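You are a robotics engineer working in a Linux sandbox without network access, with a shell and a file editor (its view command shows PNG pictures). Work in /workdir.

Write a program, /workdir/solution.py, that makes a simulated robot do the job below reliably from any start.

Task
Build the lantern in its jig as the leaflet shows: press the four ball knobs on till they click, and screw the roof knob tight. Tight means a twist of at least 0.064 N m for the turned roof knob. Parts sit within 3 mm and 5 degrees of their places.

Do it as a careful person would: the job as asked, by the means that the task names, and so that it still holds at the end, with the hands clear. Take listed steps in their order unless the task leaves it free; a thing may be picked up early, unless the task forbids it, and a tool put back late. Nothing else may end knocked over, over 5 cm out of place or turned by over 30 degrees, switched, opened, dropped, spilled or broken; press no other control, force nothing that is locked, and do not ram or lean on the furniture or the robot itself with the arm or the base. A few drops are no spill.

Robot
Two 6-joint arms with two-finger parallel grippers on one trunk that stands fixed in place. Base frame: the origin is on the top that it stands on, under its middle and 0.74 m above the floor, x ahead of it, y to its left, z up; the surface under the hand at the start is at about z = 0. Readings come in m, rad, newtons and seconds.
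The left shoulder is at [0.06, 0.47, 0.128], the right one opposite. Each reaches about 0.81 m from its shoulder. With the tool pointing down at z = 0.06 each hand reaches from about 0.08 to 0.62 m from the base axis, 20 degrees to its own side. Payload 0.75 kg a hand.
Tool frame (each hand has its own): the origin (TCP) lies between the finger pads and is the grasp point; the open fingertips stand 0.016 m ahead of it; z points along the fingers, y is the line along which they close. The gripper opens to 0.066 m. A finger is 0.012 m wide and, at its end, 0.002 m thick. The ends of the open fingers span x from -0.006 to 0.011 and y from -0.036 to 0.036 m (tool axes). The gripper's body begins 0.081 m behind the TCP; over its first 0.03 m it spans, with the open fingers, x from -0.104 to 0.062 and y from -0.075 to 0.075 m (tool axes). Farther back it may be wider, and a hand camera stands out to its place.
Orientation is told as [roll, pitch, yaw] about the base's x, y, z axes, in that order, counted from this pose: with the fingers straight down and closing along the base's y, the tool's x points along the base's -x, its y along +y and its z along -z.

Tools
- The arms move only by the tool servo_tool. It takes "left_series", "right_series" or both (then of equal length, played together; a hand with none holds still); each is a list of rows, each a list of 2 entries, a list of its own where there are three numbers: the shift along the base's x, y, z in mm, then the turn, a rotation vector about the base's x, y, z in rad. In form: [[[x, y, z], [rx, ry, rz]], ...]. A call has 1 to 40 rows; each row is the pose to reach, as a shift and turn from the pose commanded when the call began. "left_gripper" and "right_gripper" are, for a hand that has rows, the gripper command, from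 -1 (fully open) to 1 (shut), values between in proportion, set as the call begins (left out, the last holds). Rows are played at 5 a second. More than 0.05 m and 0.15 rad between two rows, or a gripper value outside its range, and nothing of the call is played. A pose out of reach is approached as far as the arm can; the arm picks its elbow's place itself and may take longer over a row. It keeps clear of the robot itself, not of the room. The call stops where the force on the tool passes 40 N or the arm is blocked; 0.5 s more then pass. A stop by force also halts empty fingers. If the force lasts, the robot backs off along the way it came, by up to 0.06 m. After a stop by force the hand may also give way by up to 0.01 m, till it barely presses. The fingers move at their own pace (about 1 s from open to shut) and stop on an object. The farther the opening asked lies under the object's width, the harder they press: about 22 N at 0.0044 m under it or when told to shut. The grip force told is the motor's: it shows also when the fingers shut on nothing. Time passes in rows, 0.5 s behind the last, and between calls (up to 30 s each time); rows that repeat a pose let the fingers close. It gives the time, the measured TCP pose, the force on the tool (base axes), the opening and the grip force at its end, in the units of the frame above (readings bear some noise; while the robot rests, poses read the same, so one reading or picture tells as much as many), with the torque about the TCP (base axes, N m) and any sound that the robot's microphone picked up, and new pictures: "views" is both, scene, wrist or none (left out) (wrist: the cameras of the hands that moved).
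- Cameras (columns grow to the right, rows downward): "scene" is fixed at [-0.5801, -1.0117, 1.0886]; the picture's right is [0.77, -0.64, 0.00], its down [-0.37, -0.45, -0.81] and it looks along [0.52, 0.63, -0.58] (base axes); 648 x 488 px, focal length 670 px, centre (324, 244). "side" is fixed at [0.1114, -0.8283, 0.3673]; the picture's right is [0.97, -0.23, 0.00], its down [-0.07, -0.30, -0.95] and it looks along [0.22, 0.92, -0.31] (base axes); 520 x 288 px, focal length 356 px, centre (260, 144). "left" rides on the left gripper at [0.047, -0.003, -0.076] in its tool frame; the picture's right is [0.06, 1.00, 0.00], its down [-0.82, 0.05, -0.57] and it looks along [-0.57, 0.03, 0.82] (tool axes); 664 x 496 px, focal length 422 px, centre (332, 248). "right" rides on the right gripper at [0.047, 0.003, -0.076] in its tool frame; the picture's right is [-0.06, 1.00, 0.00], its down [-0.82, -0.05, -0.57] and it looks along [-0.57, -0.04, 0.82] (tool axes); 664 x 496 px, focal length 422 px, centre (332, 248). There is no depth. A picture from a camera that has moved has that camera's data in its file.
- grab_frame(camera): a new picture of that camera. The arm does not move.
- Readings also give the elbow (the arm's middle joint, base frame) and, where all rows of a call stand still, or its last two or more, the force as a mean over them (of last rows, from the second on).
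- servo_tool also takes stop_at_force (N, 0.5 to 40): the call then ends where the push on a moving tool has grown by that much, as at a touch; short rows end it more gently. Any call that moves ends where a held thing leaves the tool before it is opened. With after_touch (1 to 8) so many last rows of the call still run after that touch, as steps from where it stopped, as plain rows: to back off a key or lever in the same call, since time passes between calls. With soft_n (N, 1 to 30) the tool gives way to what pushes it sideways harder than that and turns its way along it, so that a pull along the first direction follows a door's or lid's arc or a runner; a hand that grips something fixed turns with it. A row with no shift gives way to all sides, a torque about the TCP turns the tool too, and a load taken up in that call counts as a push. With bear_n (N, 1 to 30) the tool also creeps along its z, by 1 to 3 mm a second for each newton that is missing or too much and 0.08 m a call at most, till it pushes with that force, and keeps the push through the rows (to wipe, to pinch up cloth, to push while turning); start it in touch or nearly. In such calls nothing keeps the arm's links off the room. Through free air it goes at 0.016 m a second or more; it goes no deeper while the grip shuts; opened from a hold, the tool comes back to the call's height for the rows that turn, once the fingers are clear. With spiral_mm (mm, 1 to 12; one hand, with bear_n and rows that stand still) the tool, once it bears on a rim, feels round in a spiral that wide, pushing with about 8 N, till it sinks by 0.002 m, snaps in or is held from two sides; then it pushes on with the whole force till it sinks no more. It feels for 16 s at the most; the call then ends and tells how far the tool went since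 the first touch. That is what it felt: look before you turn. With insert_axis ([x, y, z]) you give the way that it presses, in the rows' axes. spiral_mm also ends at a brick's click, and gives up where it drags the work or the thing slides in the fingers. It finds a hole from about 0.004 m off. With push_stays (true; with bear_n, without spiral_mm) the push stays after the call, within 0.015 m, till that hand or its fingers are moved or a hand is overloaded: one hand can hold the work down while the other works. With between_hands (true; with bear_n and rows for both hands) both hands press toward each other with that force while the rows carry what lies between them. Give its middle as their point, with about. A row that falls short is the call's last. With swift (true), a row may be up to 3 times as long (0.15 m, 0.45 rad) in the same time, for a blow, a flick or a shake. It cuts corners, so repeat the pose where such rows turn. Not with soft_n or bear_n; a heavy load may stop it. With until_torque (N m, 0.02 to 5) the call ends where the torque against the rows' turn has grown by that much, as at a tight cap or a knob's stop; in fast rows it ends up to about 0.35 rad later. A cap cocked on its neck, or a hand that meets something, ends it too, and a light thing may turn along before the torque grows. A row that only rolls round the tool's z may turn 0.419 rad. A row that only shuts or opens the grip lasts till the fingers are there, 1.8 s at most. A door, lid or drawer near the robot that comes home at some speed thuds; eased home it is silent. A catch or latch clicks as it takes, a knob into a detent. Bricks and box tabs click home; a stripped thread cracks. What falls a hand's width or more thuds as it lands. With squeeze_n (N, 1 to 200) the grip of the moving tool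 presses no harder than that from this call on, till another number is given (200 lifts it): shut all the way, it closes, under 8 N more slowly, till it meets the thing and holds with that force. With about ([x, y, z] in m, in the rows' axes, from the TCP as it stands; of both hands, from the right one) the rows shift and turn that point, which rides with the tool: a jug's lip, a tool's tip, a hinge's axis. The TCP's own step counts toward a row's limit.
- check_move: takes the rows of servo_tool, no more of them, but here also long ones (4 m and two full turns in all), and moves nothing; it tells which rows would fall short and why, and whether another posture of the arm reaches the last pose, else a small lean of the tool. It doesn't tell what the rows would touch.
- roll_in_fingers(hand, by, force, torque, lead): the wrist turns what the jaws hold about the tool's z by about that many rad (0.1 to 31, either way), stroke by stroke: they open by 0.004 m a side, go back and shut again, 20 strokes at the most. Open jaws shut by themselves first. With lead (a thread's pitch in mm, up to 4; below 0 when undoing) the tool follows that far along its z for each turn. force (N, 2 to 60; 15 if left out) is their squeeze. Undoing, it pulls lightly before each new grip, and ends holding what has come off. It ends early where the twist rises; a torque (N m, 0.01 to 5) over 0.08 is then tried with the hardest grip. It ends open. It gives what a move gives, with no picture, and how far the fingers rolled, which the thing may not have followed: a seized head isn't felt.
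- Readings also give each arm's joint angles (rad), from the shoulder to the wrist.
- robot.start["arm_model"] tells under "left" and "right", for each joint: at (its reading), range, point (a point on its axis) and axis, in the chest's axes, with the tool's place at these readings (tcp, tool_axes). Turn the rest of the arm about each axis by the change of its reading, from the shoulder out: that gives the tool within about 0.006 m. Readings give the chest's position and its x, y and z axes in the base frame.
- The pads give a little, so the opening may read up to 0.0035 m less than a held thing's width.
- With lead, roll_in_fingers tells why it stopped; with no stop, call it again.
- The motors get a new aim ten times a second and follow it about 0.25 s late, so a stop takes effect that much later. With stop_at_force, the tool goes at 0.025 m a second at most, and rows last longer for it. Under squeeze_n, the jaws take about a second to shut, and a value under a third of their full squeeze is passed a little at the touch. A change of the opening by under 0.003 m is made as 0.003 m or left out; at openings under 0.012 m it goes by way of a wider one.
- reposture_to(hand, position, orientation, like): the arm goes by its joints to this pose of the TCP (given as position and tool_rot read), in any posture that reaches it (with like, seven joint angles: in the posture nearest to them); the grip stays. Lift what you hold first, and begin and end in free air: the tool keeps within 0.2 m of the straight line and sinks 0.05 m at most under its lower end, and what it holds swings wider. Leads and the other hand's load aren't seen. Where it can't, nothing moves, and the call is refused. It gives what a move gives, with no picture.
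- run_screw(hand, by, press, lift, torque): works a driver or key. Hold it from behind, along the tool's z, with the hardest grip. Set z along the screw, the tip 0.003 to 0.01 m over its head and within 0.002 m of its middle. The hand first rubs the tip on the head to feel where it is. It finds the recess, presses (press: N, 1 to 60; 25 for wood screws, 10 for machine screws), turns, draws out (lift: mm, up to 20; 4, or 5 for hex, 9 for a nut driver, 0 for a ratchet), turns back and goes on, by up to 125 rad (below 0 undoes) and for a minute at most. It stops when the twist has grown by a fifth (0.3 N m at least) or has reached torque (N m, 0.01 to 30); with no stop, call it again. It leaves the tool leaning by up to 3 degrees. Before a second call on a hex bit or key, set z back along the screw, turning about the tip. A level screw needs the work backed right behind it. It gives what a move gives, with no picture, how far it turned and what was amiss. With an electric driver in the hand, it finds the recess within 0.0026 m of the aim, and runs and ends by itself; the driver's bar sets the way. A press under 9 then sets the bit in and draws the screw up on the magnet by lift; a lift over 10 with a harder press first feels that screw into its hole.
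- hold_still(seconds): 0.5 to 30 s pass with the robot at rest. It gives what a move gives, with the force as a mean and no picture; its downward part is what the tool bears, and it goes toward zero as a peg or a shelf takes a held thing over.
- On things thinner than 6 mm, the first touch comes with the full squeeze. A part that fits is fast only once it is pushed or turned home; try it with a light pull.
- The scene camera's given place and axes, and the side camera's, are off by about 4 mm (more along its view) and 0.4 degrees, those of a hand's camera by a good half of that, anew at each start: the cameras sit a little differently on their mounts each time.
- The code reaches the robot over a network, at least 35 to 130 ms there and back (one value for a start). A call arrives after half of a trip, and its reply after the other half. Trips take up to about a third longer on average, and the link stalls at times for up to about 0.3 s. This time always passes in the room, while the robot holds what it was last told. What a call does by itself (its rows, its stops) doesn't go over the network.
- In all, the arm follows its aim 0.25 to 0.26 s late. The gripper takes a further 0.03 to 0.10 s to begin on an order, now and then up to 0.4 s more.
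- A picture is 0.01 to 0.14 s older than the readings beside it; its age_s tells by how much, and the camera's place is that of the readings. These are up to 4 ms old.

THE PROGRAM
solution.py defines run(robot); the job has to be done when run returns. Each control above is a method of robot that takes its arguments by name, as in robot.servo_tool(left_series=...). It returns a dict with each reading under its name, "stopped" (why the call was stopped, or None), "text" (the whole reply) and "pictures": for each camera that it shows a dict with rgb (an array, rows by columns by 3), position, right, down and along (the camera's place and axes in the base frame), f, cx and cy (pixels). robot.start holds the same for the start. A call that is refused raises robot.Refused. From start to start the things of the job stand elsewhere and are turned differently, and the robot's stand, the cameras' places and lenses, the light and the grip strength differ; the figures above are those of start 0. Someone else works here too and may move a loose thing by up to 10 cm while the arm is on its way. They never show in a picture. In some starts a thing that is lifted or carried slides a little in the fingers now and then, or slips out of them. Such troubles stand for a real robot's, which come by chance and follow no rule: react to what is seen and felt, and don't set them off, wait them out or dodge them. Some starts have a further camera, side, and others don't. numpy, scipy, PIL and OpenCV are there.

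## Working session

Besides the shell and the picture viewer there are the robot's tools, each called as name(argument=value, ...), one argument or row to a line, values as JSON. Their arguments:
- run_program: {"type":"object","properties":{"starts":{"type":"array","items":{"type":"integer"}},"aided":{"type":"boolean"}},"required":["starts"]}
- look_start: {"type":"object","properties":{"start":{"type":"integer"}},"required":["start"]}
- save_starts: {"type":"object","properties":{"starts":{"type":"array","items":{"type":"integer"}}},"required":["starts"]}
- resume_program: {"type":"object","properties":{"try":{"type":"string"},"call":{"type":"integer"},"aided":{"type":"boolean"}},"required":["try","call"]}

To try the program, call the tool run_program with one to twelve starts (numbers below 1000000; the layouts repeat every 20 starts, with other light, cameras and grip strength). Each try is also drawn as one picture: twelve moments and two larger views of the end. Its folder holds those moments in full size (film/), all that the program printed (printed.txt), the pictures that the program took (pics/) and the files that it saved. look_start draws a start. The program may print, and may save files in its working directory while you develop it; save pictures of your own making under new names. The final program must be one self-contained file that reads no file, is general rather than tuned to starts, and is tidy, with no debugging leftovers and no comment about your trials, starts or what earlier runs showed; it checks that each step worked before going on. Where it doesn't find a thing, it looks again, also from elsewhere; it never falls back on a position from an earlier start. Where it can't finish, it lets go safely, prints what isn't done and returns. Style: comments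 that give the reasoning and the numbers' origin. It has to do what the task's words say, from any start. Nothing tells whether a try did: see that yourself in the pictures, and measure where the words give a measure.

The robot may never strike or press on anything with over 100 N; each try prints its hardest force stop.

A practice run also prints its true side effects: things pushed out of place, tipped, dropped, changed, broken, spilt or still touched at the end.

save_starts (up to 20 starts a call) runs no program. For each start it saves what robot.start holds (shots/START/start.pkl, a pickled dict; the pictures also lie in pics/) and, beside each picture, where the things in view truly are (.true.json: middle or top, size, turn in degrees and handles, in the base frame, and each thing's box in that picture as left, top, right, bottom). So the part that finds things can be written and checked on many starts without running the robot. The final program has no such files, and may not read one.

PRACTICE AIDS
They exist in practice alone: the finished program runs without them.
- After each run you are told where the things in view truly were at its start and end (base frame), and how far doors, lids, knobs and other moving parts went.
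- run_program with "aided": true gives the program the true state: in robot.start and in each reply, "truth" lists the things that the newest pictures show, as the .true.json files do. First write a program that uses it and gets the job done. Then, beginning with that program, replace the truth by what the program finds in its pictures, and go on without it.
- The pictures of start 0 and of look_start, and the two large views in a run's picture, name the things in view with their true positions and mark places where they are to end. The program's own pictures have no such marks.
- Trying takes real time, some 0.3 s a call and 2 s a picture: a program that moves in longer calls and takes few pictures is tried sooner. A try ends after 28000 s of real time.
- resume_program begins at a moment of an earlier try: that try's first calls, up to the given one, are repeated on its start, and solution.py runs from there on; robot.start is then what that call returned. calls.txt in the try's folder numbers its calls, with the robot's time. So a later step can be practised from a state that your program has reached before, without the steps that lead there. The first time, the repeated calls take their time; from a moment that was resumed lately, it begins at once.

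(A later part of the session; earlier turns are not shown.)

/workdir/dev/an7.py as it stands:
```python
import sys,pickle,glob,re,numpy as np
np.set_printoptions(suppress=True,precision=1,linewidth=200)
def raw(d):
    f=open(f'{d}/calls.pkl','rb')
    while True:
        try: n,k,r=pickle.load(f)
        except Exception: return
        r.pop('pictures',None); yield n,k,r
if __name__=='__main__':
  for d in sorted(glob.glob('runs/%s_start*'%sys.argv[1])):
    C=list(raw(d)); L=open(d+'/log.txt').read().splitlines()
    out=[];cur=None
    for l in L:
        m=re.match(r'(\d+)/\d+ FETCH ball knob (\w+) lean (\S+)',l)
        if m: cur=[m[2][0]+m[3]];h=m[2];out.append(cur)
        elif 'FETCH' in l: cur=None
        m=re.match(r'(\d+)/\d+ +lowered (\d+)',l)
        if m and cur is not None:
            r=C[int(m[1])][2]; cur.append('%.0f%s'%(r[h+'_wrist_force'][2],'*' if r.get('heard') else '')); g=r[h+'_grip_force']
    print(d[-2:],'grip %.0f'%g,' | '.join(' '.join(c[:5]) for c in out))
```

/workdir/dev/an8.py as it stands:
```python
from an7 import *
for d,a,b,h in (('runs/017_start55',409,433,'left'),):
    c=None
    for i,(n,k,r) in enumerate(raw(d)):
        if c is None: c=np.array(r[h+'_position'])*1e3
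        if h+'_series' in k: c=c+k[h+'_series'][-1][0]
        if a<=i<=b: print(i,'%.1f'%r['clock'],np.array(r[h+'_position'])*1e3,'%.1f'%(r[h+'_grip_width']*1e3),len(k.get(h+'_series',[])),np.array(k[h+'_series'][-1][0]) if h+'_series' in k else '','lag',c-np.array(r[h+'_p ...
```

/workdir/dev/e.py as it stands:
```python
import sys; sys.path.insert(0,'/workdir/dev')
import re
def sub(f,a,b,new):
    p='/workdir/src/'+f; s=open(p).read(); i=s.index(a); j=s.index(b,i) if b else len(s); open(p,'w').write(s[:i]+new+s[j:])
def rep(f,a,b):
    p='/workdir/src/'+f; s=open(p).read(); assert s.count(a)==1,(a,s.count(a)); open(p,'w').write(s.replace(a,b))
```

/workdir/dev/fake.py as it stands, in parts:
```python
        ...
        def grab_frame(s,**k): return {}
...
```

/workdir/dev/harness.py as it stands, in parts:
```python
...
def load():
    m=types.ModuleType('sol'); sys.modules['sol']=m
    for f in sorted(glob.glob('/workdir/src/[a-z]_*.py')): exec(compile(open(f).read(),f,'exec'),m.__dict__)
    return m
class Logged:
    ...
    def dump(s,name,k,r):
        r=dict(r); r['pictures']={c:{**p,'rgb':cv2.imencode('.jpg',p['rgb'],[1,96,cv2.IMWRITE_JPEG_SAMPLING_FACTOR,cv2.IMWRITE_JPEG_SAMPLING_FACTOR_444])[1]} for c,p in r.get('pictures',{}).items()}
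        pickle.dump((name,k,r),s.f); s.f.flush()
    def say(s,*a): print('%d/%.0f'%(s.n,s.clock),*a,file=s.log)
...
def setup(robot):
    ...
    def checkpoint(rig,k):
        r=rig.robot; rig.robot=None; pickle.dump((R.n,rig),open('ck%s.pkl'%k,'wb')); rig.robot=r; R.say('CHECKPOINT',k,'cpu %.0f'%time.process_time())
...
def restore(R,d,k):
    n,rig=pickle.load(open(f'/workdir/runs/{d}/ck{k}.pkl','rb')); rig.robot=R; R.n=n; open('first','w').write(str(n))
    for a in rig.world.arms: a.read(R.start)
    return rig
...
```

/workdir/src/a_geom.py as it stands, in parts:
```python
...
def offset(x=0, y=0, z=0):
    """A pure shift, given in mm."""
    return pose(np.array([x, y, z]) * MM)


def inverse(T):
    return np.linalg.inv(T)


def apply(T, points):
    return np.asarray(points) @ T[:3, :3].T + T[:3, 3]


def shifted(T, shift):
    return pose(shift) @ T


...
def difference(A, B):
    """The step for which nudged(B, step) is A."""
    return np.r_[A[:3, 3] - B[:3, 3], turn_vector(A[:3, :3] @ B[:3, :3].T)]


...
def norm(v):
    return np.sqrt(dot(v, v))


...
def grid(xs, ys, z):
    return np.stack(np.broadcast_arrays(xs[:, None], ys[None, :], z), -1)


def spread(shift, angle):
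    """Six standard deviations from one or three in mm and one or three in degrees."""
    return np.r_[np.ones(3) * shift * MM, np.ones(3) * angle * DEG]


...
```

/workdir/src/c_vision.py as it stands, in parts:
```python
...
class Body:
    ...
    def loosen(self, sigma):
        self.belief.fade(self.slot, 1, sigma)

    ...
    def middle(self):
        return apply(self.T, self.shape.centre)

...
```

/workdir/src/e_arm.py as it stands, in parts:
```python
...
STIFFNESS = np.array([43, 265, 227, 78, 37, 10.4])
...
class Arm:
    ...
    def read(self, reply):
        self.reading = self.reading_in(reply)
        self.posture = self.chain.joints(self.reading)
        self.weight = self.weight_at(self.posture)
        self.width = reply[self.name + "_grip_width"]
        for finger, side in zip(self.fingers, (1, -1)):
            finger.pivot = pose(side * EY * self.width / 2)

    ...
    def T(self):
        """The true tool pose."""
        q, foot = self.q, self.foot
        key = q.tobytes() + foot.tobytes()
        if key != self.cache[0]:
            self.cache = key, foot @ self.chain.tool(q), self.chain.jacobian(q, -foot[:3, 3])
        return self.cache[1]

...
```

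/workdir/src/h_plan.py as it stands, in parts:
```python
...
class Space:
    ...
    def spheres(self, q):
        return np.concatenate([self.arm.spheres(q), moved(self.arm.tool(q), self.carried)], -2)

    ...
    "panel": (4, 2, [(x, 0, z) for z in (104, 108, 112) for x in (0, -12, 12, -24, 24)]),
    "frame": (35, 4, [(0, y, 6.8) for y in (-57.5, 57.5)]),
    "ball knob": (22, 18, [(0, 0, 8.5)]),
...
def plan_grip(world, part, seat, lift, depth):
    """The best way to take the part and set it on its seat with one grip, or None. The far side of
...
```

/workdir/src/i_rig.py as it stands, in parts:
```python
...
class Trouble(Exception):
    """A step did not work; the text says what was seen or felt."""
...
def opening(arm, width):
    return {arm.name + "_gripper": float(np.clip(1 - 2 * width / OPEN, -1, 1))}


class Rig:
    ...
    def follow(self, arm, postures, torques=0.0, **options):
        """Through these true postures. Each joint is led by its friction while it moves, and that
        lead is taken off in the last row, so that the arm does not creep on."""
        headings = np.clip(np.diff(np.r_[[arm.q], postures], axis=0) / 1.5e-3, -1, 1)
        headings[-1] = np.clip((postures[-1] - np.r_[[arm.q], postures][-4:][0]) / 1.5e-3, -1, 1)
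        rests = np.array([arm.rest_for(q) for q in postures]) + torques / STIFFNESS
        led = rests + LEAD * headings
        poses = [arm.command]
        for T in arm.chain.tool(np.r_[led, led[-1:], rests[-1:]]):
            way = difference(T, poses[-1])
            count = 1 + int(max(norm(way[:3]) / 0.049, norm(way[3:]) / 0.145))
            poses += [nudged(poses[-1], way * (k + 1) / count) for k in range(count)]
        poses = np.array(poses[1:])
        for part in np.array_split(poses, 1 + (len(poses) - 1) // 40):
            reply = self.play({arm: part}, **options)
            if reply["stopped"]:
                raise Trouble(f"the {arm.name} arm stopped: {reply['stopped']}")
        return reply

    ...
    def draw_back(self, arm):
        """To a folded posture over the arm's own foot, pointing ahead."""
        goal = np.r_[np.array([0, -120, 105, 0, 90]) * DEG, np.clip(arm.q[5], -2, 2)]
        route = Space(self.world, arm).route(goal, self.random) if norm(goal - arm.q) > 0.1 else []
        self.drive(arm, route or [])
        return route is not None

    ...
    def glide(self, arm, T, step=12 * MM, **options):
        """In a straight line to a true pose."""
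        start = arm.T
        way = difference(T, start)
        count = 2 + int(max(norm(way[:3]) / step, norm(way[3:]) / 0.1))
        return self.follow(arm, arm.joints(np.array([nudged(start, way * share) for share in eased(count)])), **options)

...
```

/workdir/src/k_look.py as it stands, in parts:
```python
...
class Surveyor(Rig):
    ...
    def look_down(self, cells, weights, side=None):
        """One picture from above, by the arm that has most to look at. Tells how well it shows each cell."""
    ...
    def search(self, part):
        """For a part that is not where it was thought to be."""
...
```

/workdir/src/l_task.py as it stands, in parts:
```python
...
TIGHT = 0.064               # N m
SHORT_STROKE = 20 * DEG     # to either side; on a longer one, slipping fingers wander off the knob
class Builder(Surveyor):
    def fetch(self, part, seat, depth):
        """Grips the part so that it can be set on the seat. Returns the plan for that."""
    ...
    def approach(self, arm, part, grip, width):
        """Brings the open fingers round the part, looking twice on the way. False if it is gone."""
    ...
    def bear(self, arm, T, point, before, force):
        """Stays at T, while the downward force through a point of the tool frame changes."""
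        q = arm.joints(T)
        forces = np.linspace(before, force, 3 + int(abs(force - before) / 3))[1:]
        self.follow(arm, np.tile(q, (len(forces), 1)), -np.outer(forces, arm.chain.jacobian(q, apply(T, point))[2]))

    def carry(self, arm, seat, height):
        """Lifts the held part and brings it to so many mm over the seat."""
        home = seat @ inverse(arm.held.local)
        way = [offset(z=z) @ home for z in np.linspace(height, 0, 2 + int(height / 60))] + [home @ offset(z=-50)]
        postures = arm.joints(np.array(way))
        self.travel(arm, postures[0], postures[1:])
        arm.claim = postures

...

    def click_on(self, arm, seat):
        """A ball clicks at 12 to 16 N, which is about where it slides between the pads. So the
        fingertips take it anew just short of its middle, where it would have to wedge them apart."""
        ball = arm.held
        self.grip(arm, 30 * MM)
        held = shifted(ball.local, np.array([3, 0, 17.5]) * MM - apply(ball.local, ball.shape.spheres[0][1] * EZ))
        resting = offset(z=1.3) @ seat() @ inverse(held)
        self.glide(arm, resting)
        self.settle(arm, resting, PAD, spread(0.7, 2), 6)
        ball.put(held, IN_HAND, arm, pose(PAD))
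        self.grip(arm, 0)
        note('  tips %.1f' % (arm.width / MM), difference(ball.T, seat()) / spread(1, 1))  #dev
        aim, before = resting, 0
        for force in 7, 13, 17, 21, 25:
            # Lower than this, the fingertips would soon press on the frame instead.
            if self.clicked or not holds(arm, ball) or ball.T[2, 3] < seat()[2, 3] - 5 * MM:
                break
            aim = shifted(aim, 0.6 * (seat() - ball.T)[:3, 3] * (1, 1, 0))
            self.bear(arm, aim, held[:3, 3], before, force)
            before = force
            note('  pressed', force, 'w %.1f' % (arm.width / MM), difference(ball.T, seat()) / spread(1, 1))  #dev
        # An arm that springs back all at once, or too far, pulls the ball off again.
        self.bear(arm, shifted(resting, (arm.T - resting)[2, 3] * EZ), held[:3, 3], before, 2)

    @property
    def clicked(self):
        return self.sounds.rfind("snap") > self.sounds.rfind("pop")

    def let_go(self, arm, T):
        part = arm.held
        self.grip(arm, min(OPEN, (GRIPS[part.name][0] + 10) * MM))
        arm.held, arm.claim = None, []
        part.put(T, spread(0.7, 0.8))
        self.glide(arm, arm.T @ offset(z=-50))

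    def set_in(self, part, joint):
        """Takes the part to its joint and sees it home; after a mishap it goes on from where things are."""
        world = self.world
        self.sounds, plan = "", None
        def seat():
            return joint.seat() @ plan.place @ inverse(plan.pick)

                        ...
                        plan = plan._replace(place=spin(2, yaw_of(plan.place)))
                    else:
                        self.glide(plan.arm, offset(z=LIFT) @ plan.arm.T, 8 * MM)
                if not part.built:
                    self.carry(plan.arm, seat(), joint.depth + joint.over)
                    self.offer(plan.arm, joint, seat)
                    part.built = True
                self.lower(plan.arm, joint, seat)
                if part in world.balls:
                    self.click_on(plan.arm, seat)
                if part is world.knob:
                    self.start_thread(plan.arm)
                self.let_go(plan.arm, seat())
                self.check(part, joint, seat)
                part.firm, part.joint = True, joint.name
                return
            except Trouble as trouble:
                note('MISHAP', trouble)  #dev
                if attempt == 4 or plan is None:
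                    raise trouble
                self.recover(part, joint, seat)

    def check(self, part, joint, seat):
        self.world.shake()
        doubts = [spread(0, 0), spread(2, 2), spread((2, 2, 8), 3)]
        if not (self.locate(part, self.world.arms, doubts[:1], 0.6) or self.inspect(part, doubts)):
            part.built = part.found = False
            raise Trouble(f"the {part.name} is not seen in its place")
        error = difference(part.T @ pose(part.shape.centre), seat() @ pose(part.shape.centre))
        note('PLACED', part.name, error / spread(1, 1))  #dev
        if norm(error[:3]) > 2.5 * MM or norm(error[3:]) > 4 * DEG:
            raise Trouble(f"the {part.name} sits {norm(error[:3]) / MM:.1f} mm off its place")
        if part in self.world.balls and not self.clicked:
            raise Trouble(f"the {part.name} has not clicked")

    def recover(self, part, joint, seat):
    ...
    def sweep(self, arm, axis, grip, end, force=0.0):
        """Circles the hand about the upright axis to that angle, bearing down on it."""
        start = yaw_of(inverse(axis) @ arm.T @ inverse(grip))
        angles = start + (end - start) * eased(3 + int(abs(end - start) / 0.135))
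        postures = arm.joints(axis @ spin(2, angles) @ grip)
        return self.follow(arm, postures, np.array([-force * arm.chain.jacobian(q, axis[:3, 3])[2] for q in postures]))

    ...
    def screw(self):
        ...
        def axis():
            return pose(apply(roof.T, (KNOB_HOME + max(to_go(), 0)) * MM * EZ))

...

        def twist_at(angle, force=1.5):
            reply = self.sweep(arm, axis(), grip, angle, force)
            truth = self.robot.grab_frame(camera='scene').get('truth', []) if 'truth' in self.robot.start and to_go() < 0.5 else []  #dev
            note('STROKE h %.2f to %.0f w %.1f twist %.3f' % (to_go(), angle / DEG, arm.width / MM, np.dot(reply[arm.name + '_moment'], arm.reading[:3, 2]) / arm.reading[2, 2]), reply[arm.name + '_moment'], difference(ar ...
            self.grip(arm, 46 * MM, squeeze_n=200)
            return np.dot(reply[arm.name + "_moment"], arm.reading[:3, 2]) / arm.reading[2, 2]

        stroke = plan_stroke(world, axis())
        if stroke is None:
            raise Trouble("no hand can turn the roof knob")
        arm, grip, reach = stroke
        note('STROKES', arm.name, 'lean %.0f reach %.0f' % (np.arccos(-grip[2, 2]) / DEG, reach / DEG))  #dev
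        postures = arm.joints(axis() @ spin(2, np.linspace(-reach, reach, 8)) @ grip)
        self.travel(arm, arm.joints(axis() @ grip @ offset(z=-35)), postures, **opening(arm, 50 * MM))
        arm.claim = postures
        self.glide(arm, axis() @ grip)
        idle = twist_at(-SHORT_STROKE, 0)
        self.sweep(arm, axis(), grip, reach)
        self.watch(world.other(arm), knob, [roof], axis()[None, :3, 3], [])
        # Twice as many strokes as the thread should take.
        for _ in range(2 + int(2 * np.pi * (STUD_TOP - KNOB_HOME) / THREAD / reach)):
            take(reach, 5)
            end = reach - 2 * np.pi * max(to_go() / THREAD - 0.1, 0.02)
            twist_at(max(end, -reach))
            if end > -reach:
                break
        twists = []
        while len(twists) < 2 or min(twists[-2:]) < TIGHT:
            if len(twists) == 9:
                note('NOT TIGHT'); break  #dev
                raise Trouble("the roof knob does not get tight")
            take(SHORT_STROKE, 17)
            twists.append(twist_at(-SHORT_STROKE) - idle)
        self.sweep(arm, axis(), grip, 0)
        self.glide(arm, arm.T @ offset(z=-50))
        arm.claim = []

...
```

View /workdir/v/a.jpg

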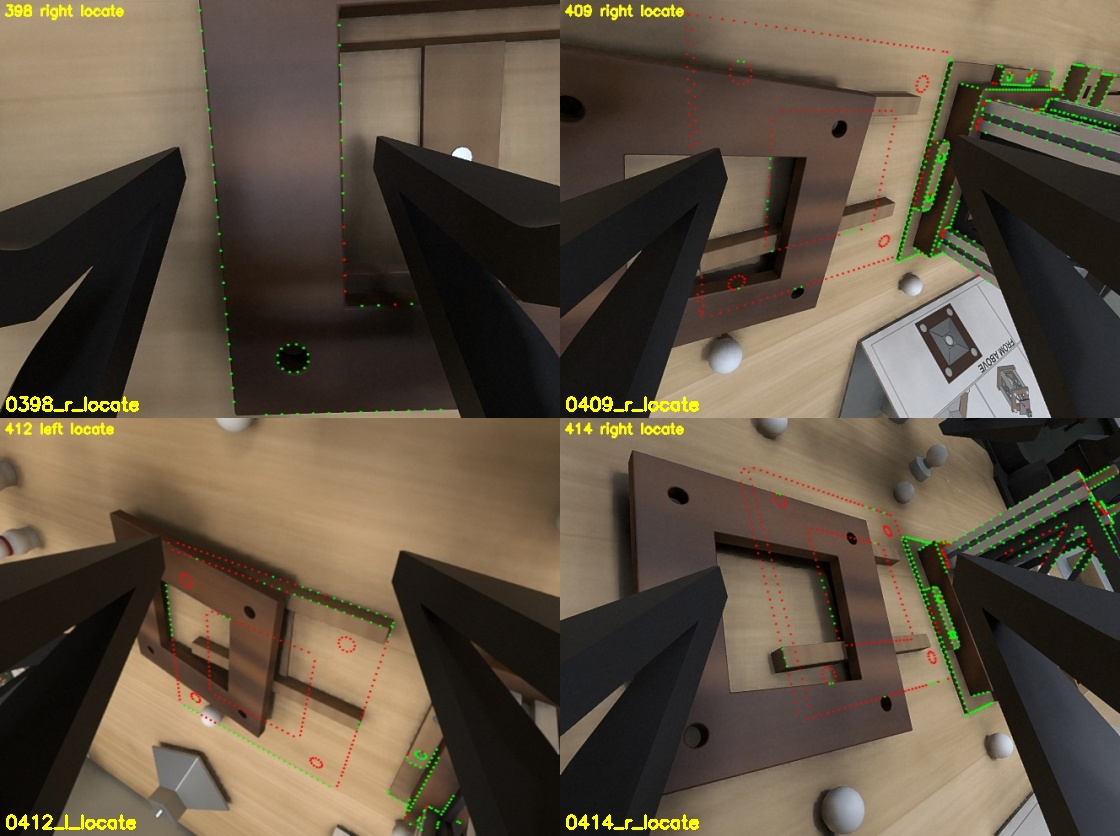

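```bash
cd /workdir; cat > dev/an10.py <<'E'
import sys,re,glob,numpy as np
for f in sorted(glob.glob('runs/%s*/log.txt'%sys.argv[1])):
    cur=None;out=[]
    for l in open(f):
        if 'FETCH' in l: cur=l.split()[2]; n=0; seen=False
        m=re.search(r'measure .*? \[([\d ]+)\].*hand \[([^\]]*)\]',l)
        if m and cur:
            n+=1; v=np.array(m[2].split(),float)
            if not seen and max(map(int,m[1].split()))>60 and (abs(v[:3]).max()>3 or abs(v[3:]).max()>5): out.append((cur,n,v.tolist())); seen=True
    if out: print(f[5:16],out)
E
python3 dev/an10.py '01[0-8]'; sed -i "s/(('runs\/017_start55',409,433,'left'),)/(('runs\/018_start61',398,404,'right'),)/" dev/an8.py; python3 dev/an8.py
```

```text
015_start3/ [('panel', 1, [-2.5, 0.0, 4.1, 0.0, 0.1, -0.1])]
016_start20 [('roof', 4, [0.5, 0.3, -4.3, -0.1, -0.9, -0.0])]
016_start22 [('post', 3, [2.2, 0.0, 4.2, -0.3, 0.7, -0.5]), ('roof', 4, [-0.6, -0.1, -5.6, -0.4, 2.8, 0.2])]
016_start23 [('panel', 1, [-12.2, -0.3, -8.1, 0.0, -1.5, -0.5])]
016_start25 [('roof', 4, [-0.4, -0.0, -4.5, -0.5, 2.2, 0.2])]
016_start26 [('roof', 4, [0.4, -0.0, -3.3, 0.5, 1.0, -0.0])]
016_start27 [('roof', 6, [1.2, -0.2, -4.7, 0.0, 3.3, 0.0])]
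016_start28 [('roof', 5, [0.9, 0.0, -4.0, 0.2, 0.8, 0.1])]
016_start31 [('roof', 6, [-0.8, -0.1, -3.2, -0.3, 2.8, 0.1])]
016_start32 [('roof', 4, [0.2, -0.0, -5.7, -0.1, 0.1, 0.0])]
016_start35 [('roof', 4, [0.7, -0.1, -4.8, 0.8, 1.9, 0.4])]
017_start43 [('roof', 1, [-3.1, -0.1, 4.2, 0.6, -0.9, -0.2])]
017_start45 [('post', 1, [2.6, 0.2, 11.3, -0.7, -0.2, -0.4])]
017_start52 [('candle', 1, [-0.1, 0.0, 4.7, -0.1, 0.2, -0.0])]
017_start55 [('panel', 1, [3.7, -0.1, 3.2, 0.2, 0.2, 0.6])]
018_start61 [('panel', 1, [4.3, -0.0, 2.9, -0.2, -0.2, 0.1])]
018_start62 [('panel', 2, [4.7, 0.2, 4.4, -0.2, -0.0, 0.9])]
018_start63 [('panel', 3, [3.2, -0.0, 3.1, 0.1, -1.3, 0.2])]
018_start64 [('panel', 1, [3.7, 0.2, 2.0, 0.3, -1.7, -0.4]), ('roof', 1, [1.0, 0.1, 4.0, -0.3, -1.5, -0.0])]
018_start65 [('roof', 1, [0.9, -0.0, 3.2, 0.1, 0.3, 0.2])]
018_start72 [('roof', 1, [0.6, 0.0, 3.4, 0.2, 0.5, -0.1])]
398 772.6 [ 308.9 -253.6   26.2] 54.9 1 [0. 0. 0.] lag [ 3.6  2.8 -4. ] [-2.2, -1.0, -1.2]
399 775.2 [ 309.1 -253.5   26.4] 34.5 8 [0. 0. 0.] lag [ 3.4  2.7 -4.2] [-1.7, -2.3, 0.1]
400 777.4 [ 309.3 -253.6   60.6] 34.5 8 [-0.5  0.3 35.8] lag [ 2.8  3.1 -2.6] [5.0, 3.3, -1.4]
401 779.0 [ 309.2 -253.7   60.6] 34.5 0  lag [ 2.9  3.2 -2.6] [5.2, 3.5, -0.9]
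402 783.0 [ 309.1 -253.8   60.7] 34.5 0  lag [ 3.   3.3 -2.7] [4.2, 2.0, -0.6]
403 785.4 [ 309.4 -251.9  209.8] 0.0 8 [ -0.9   0.1 149. ] lag [ 1.7  1.5 -2.8] [2.2, 1.2, 1.5]
404 786.8 [ 309.4 -252.   209.8] 0.0 4 [0. 0. 0.] lag [ 1.7  1.6 -2.8] [1.8, 1.0, 1.2]
```

```bash
cd /workdir; cat > /tmp/e2.py <<'E'
import sys; sys.path.insert(0,'/workdir/dev')
from e import *
sub('l_task.py','    def click_on','    @property\n    def clicked','''    def click_on(self, ball):
        """A ball slides between the pads at about the force at which it clicks. So the fingertips
        press on its top, 10 mm apart, which keeps them centred on it."""
        plan = plan_grip(self.world, ball, ball.T, 15, 15)
        if plan is None:
            raise Trouble("no hand can press on the ball knob")
        arm, grip = plan.arm, plan.pick @ plan.grip
        radius, height, _ = ball.shape.spheres[0]
        # If the hand leans, it is the tips' lower corner that goes over the ball's middle.
        tips = np.array([3.1 - 3.5 * np.clip(3 * grip[2, 0], -1, 1), 0, 16]) * MM
        grip = shifted(grip, (height + np.sqrt(radius**2 - (5 * MM)**2)) * EZ - apply(grip, tips))
        if not self.approach(arm, ball, offset(z=4) @ grip, 36 * MM):
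            raise Trouble("the ball knob is not seen on its dowel")
        self.grip(arm, 10 * MM)
        touch, before = ball.T @ grip, 0
        self.glide(arm, touch)
        for force in 6, 13, 17, 21, 25, 29:
            self.bear(arm, touch, tips, before, force)
            before = force
            note('  pressed', arm.name, 'lean %.0f' % (np.arccos(-grip[2, 2]) / DEG), force, 'w %.1f' % (arm.width / MM), difference(arm.T, touch) / spread(1, 1))  #dev
            # Tips that are 6 mm down have slid off.
            if self.clicked or arm.T[2, 3] < touch[2, 3] - 6 * MM:
                break
        self.bear(arm, touch, tips, before, 3)
        self.grip(arm, 36 * MM)
        self.glide(arm, touch @ offset(z=-40))
        if not self.clicked:
            raise Trouble("the ball knob has not clicked")

''')
rep('l_task.py','''                if part in world.balls:
                    self.click_on(plan.arm, seat)
''','')
rep('l_task.py','''                self.let_go(plan.arm, seat())
''','''                self.let_go(plan.arm, seat())
                if part in world.balls:
                    self.check(part, seat)
                    self.click_on(part)
''')
rep('l_task.py','self.check(part, joint, seat)','self.check(part, seat)')
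rep('l_task.py','def check(self, part, joint, seat)','def check(self, part, seat)')
rep('l_task.py','''        if part in self.world.balls and not self.clicked:
            raise Trouble(f"the {part.name} has not clicked")
''','')
rep('l_task.py','''        self.glide(arm, touch @ offset(z=-40))
''','''        self.glide(arm, touch @ offset(z=-40))
        ball.loosen(spread((0.3, 0.3, 1), 0))
''')
rep('i_rig.py','+ torques / STIFFNESS','+ torques * arm.give')
rep('e_arm.py','''    @property
    def foot(self):''','''    @property
    def give(self):
        """Radians between command and hand for each N m: in the motor, and beyond it."""
        return 1 / STIFFNESS + np.maximum(self.belief.x[self.errors][6:12], 0)

    @property
    def foot(self):''')
rep('l_task.py','''        idle = twist_at(-SHORT_STROKE, 0)
''','')
rep('l_task.py','''        while len(twists) < 2 or min(twists[-2:]) < TIGHT:
            if len(twists) == 9:''','''        # Fingers that press with 17 N slip at about 0.13 N m. Friction in the wrist falsifies a
        # single reading by up to 0.05 N m, so three in a row have to agree.
        while len(twists) < 3 or min(twists[-3:]) < TIGHT:
            if len(twists) == 14:''')
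rep('l_task.py','twist_at(-SHORT_STROKE) - idle','twist_at(-SHORT_STROKE)')
rep('l_task.py','''def twist_at(angle, force=1.5):
            reply = self.sweep(arm, axis(), grip, angle, force)''','''def twist_at(angle):
            reply = self.sweep(arm, axis(), grip, angle, 1.5)''')
rep('l_task.py','''            return np.dot(reply[arm.name + "_moment"], arm.reading[:3, 2]) / arm.reading[2, 2]
''','''            # Once from the whole arm and once from the last joint alone.
            return np.dot(reply[arm.name + "_moment"], EZ + arm.reading[:3, 2] / arm.reading[2, 2]) / 2
''')
rep('h_plan.py','(0, y, 6.8)','(0, y, 1.5)')
E
python3 /tmp/e2.py; python3 - <<'E'
import sys; sys.path.insert(0,'/workdir/dev')
import harness,pickle,numpy as np,glob
S=harness.load(); np.set_printoptions(suppress=True,precision=2)
for f in sorted(glob.glob('/workdir/runs/018*/ck11.pkl'))[:5]:
    n,rig=pickle.load(open(f,'rb')); W=rig.world
    for a in W.arms: print(W.belief.x[a.errors][6:12]/S.DEG, np.sqrt(W.belief.P.diagonal()[a.errors][6:12])/S.DEG)
E
```

```text
[ 0.   -0.02 -0.03  0.1   0.16  0.13] [0.   0.01 0.04 0.07 0.12 0.46]
[ 0.    0.01 -0.06  0.15  0.13  0.2 ] [0.   0.01 0.04 0.06 0.11 0.33]
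[ 0.   -0.01 -0.19  0.23  0.18 -0.16] [0.   0.01 0.04 0.07 0.12 0.37]
[0.   0.   0.   0.   0.09 0.14] [0.   0.01 0.03 0.05 0.08 0.29]
[ 0.    0.   -0.07 -0.4   0.38 -0.09] [0.   0.01 0.04 0.11 0.19 0.47]
[ 0.    0.   -0.09 -0.07 -0.18 -0.12] [0.   0.01 0.05 0.05 0.13 0.29]
[ 0.   -0.01 -0.09  0.16  0.16 -0.02] [0.   0.01 0.04 0.07 0.13 0.46]
[ 0.    0.02 -0.01  0.15  0.28  0.05] [0.   0.01 0.04 0.06 0.1  0.29]
[ 0.    0.   -0.05 -0.27 -0.04 -0.03] [0.   0.01 0.04 0.07 0.13 0.47]
[ 0.    0.01  0.01 -0.07  0.15  0.29] [0.   0.01 0.04 0.06 0.11 0.28]
```

```bash
cd /workdir; cat > /tmp/e2.py <<'E'
import sys; sys.path.insert(0,'/workdir/dev')
from e import *
rep('i_rig.py','+ torques * arm.give','+ torques / STIFFNESS')
sub('e_arm.py','    @property\n    def give','    @property\n    def foot','')
rep('l_task.py','3.1 - 3.5 * np.clip','3.1 - 2 * np.clip')
rep('l_task.py',"# If the hand leans, it is the tips' lower corner that goes over the ball's middle.","# If the hand leans, the ball goes under the lower half of the tips' edge.")
E
python3 /tmp/e2.py; cat > dev/drops.py <<'E'
"""Practice only: lets parts fall on the way, to get pictures of how they come to lie."""
import numpy as np,pickle
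def arm_drop(S,rig,rows):
    """The next carry loses its part after so many rows."""
    plain=S.Rig.play; state={'n':rows}
    def play(paths,**o):
        arm=next(iter(paths)); P=paths[arm]
        if len(paths)==1 and arm.held and 'views' not in o and arm.name+'_gripper' not in o:
            if state['n']>=len(P)-1: state['n']=max(state['n']-len(P),1)
            else:
                k=state['n']; del rig.play
                plain(rig,{arm:P[:k]},**o); S.note('DROP',arm.held.name,arm.held.T[:3,3]*1e3)
                plain(rig,{arm:P[k:k+3]},**S.opening(arm,min(S.OPEN,arm.width+0.012)))
                r=plain(rig,{arm:[arm.command]*5},**S.opening(arm,0)); r['stopped']='the held thing left the tool'; return r
        return plain(rig,paths,**o)
    rig.play=play
def steps(S,rig):
    W=rig.world; rnd=np.random.default_rng(int(rig.robot.start['pictures']['scene']['rgb'].sum())%100000)
    def one(part,seat,rise):
        def f():
            if not part.found: return
            try:
                plan=rig.fetch(part,seat,rise); arm=plan.arm
            except S.Trouble as t: S.note('SKIP',t); return
            arm_drop(S,rig,int(rnd.integers(5,26)))
            try:
                rig.glide(arm,S.offset(z=S.LIFT)@arm.T,8e-3); rig.carry(arm,seat@plan.place@S.inverse(plan.pick),rise)
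                del rig.play; S.note('DROP',part.name,part.T[:3,3]*1e3); rig.grip(arm,min(S.OPEN,arm.width+.012))
            except S.Trouble: pass
            at=part.T[:3,3].copy(); rig.let_go(arm,part.T); part.found=False; rig.draw_back(arm)
            cells=S.grid(np.arange(.02,.7,.025),np.arange(-.6,.61,.025),.025).reshape(-1,3); w=np.exp(-(S.norm((cells-at)[:,:2])/.12)**2)
            for i in range(4):
                w*=1-.5*rig.look_down(cells,w)
                pickle.dump((rig.robot.n,W.parts.index(part),at,W),open('drop%04d.pkl'%rig.robot.n,'wb'))
            rig.robot.grab_frame(camera='scene')
        return f
    B=W.base.T; o=S.offset
    return [one(W.knob,B@o(z=215),22),one(W.balls[0],B@o(56,56,156),30),one(W.balls[1],B@o(-56,-56,156),30),one(W.candle,B@o(z=19),32),
            one(W.posts[rnd.integers(4)],B@o(56,-56,26),39),one(W.panels[rnd.integers(4)],B@o(0,56,26),153),one(W.roof,B@o(z=148),33),one(W.frame,B@o(z=146),40)]
E
cat > dev/stub.py <<'E'
import sys,traceback
sys.path[:0]=['/workdir/dev']
import harness
def run(robot):
    S,R=harness.setup(robot); cfg=open('/workdir/dev/cfg').read().split()
    a,b=int(cfg[0]),int(cfg[1])
    rig=harness.restore(R,cfg[2],a) if a else S.Builder(R)
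    def steps():
        yield from list(enumerate(rig.steps()))[a:b]
        if 'drops' in cfg:
            import drops; yield from enumerate(drops.steps(S,rig),30)
    for k,step in steps():
        try:
            step(); S.checkpoint(rig,k+1)
        except Exception as e:
            R.say('FAIL',k,repr(e),[f.name+':%d'%f.lineno for f in traceback.extract_tb(e.__traceback__)][1:])
            return
E
cp dev/stub.py solution.py; echo "0 2 drops" > dev/cfg; rm -rf runs/00[3-9]* runs/01[0-5]*
```

```text
(no output)
```

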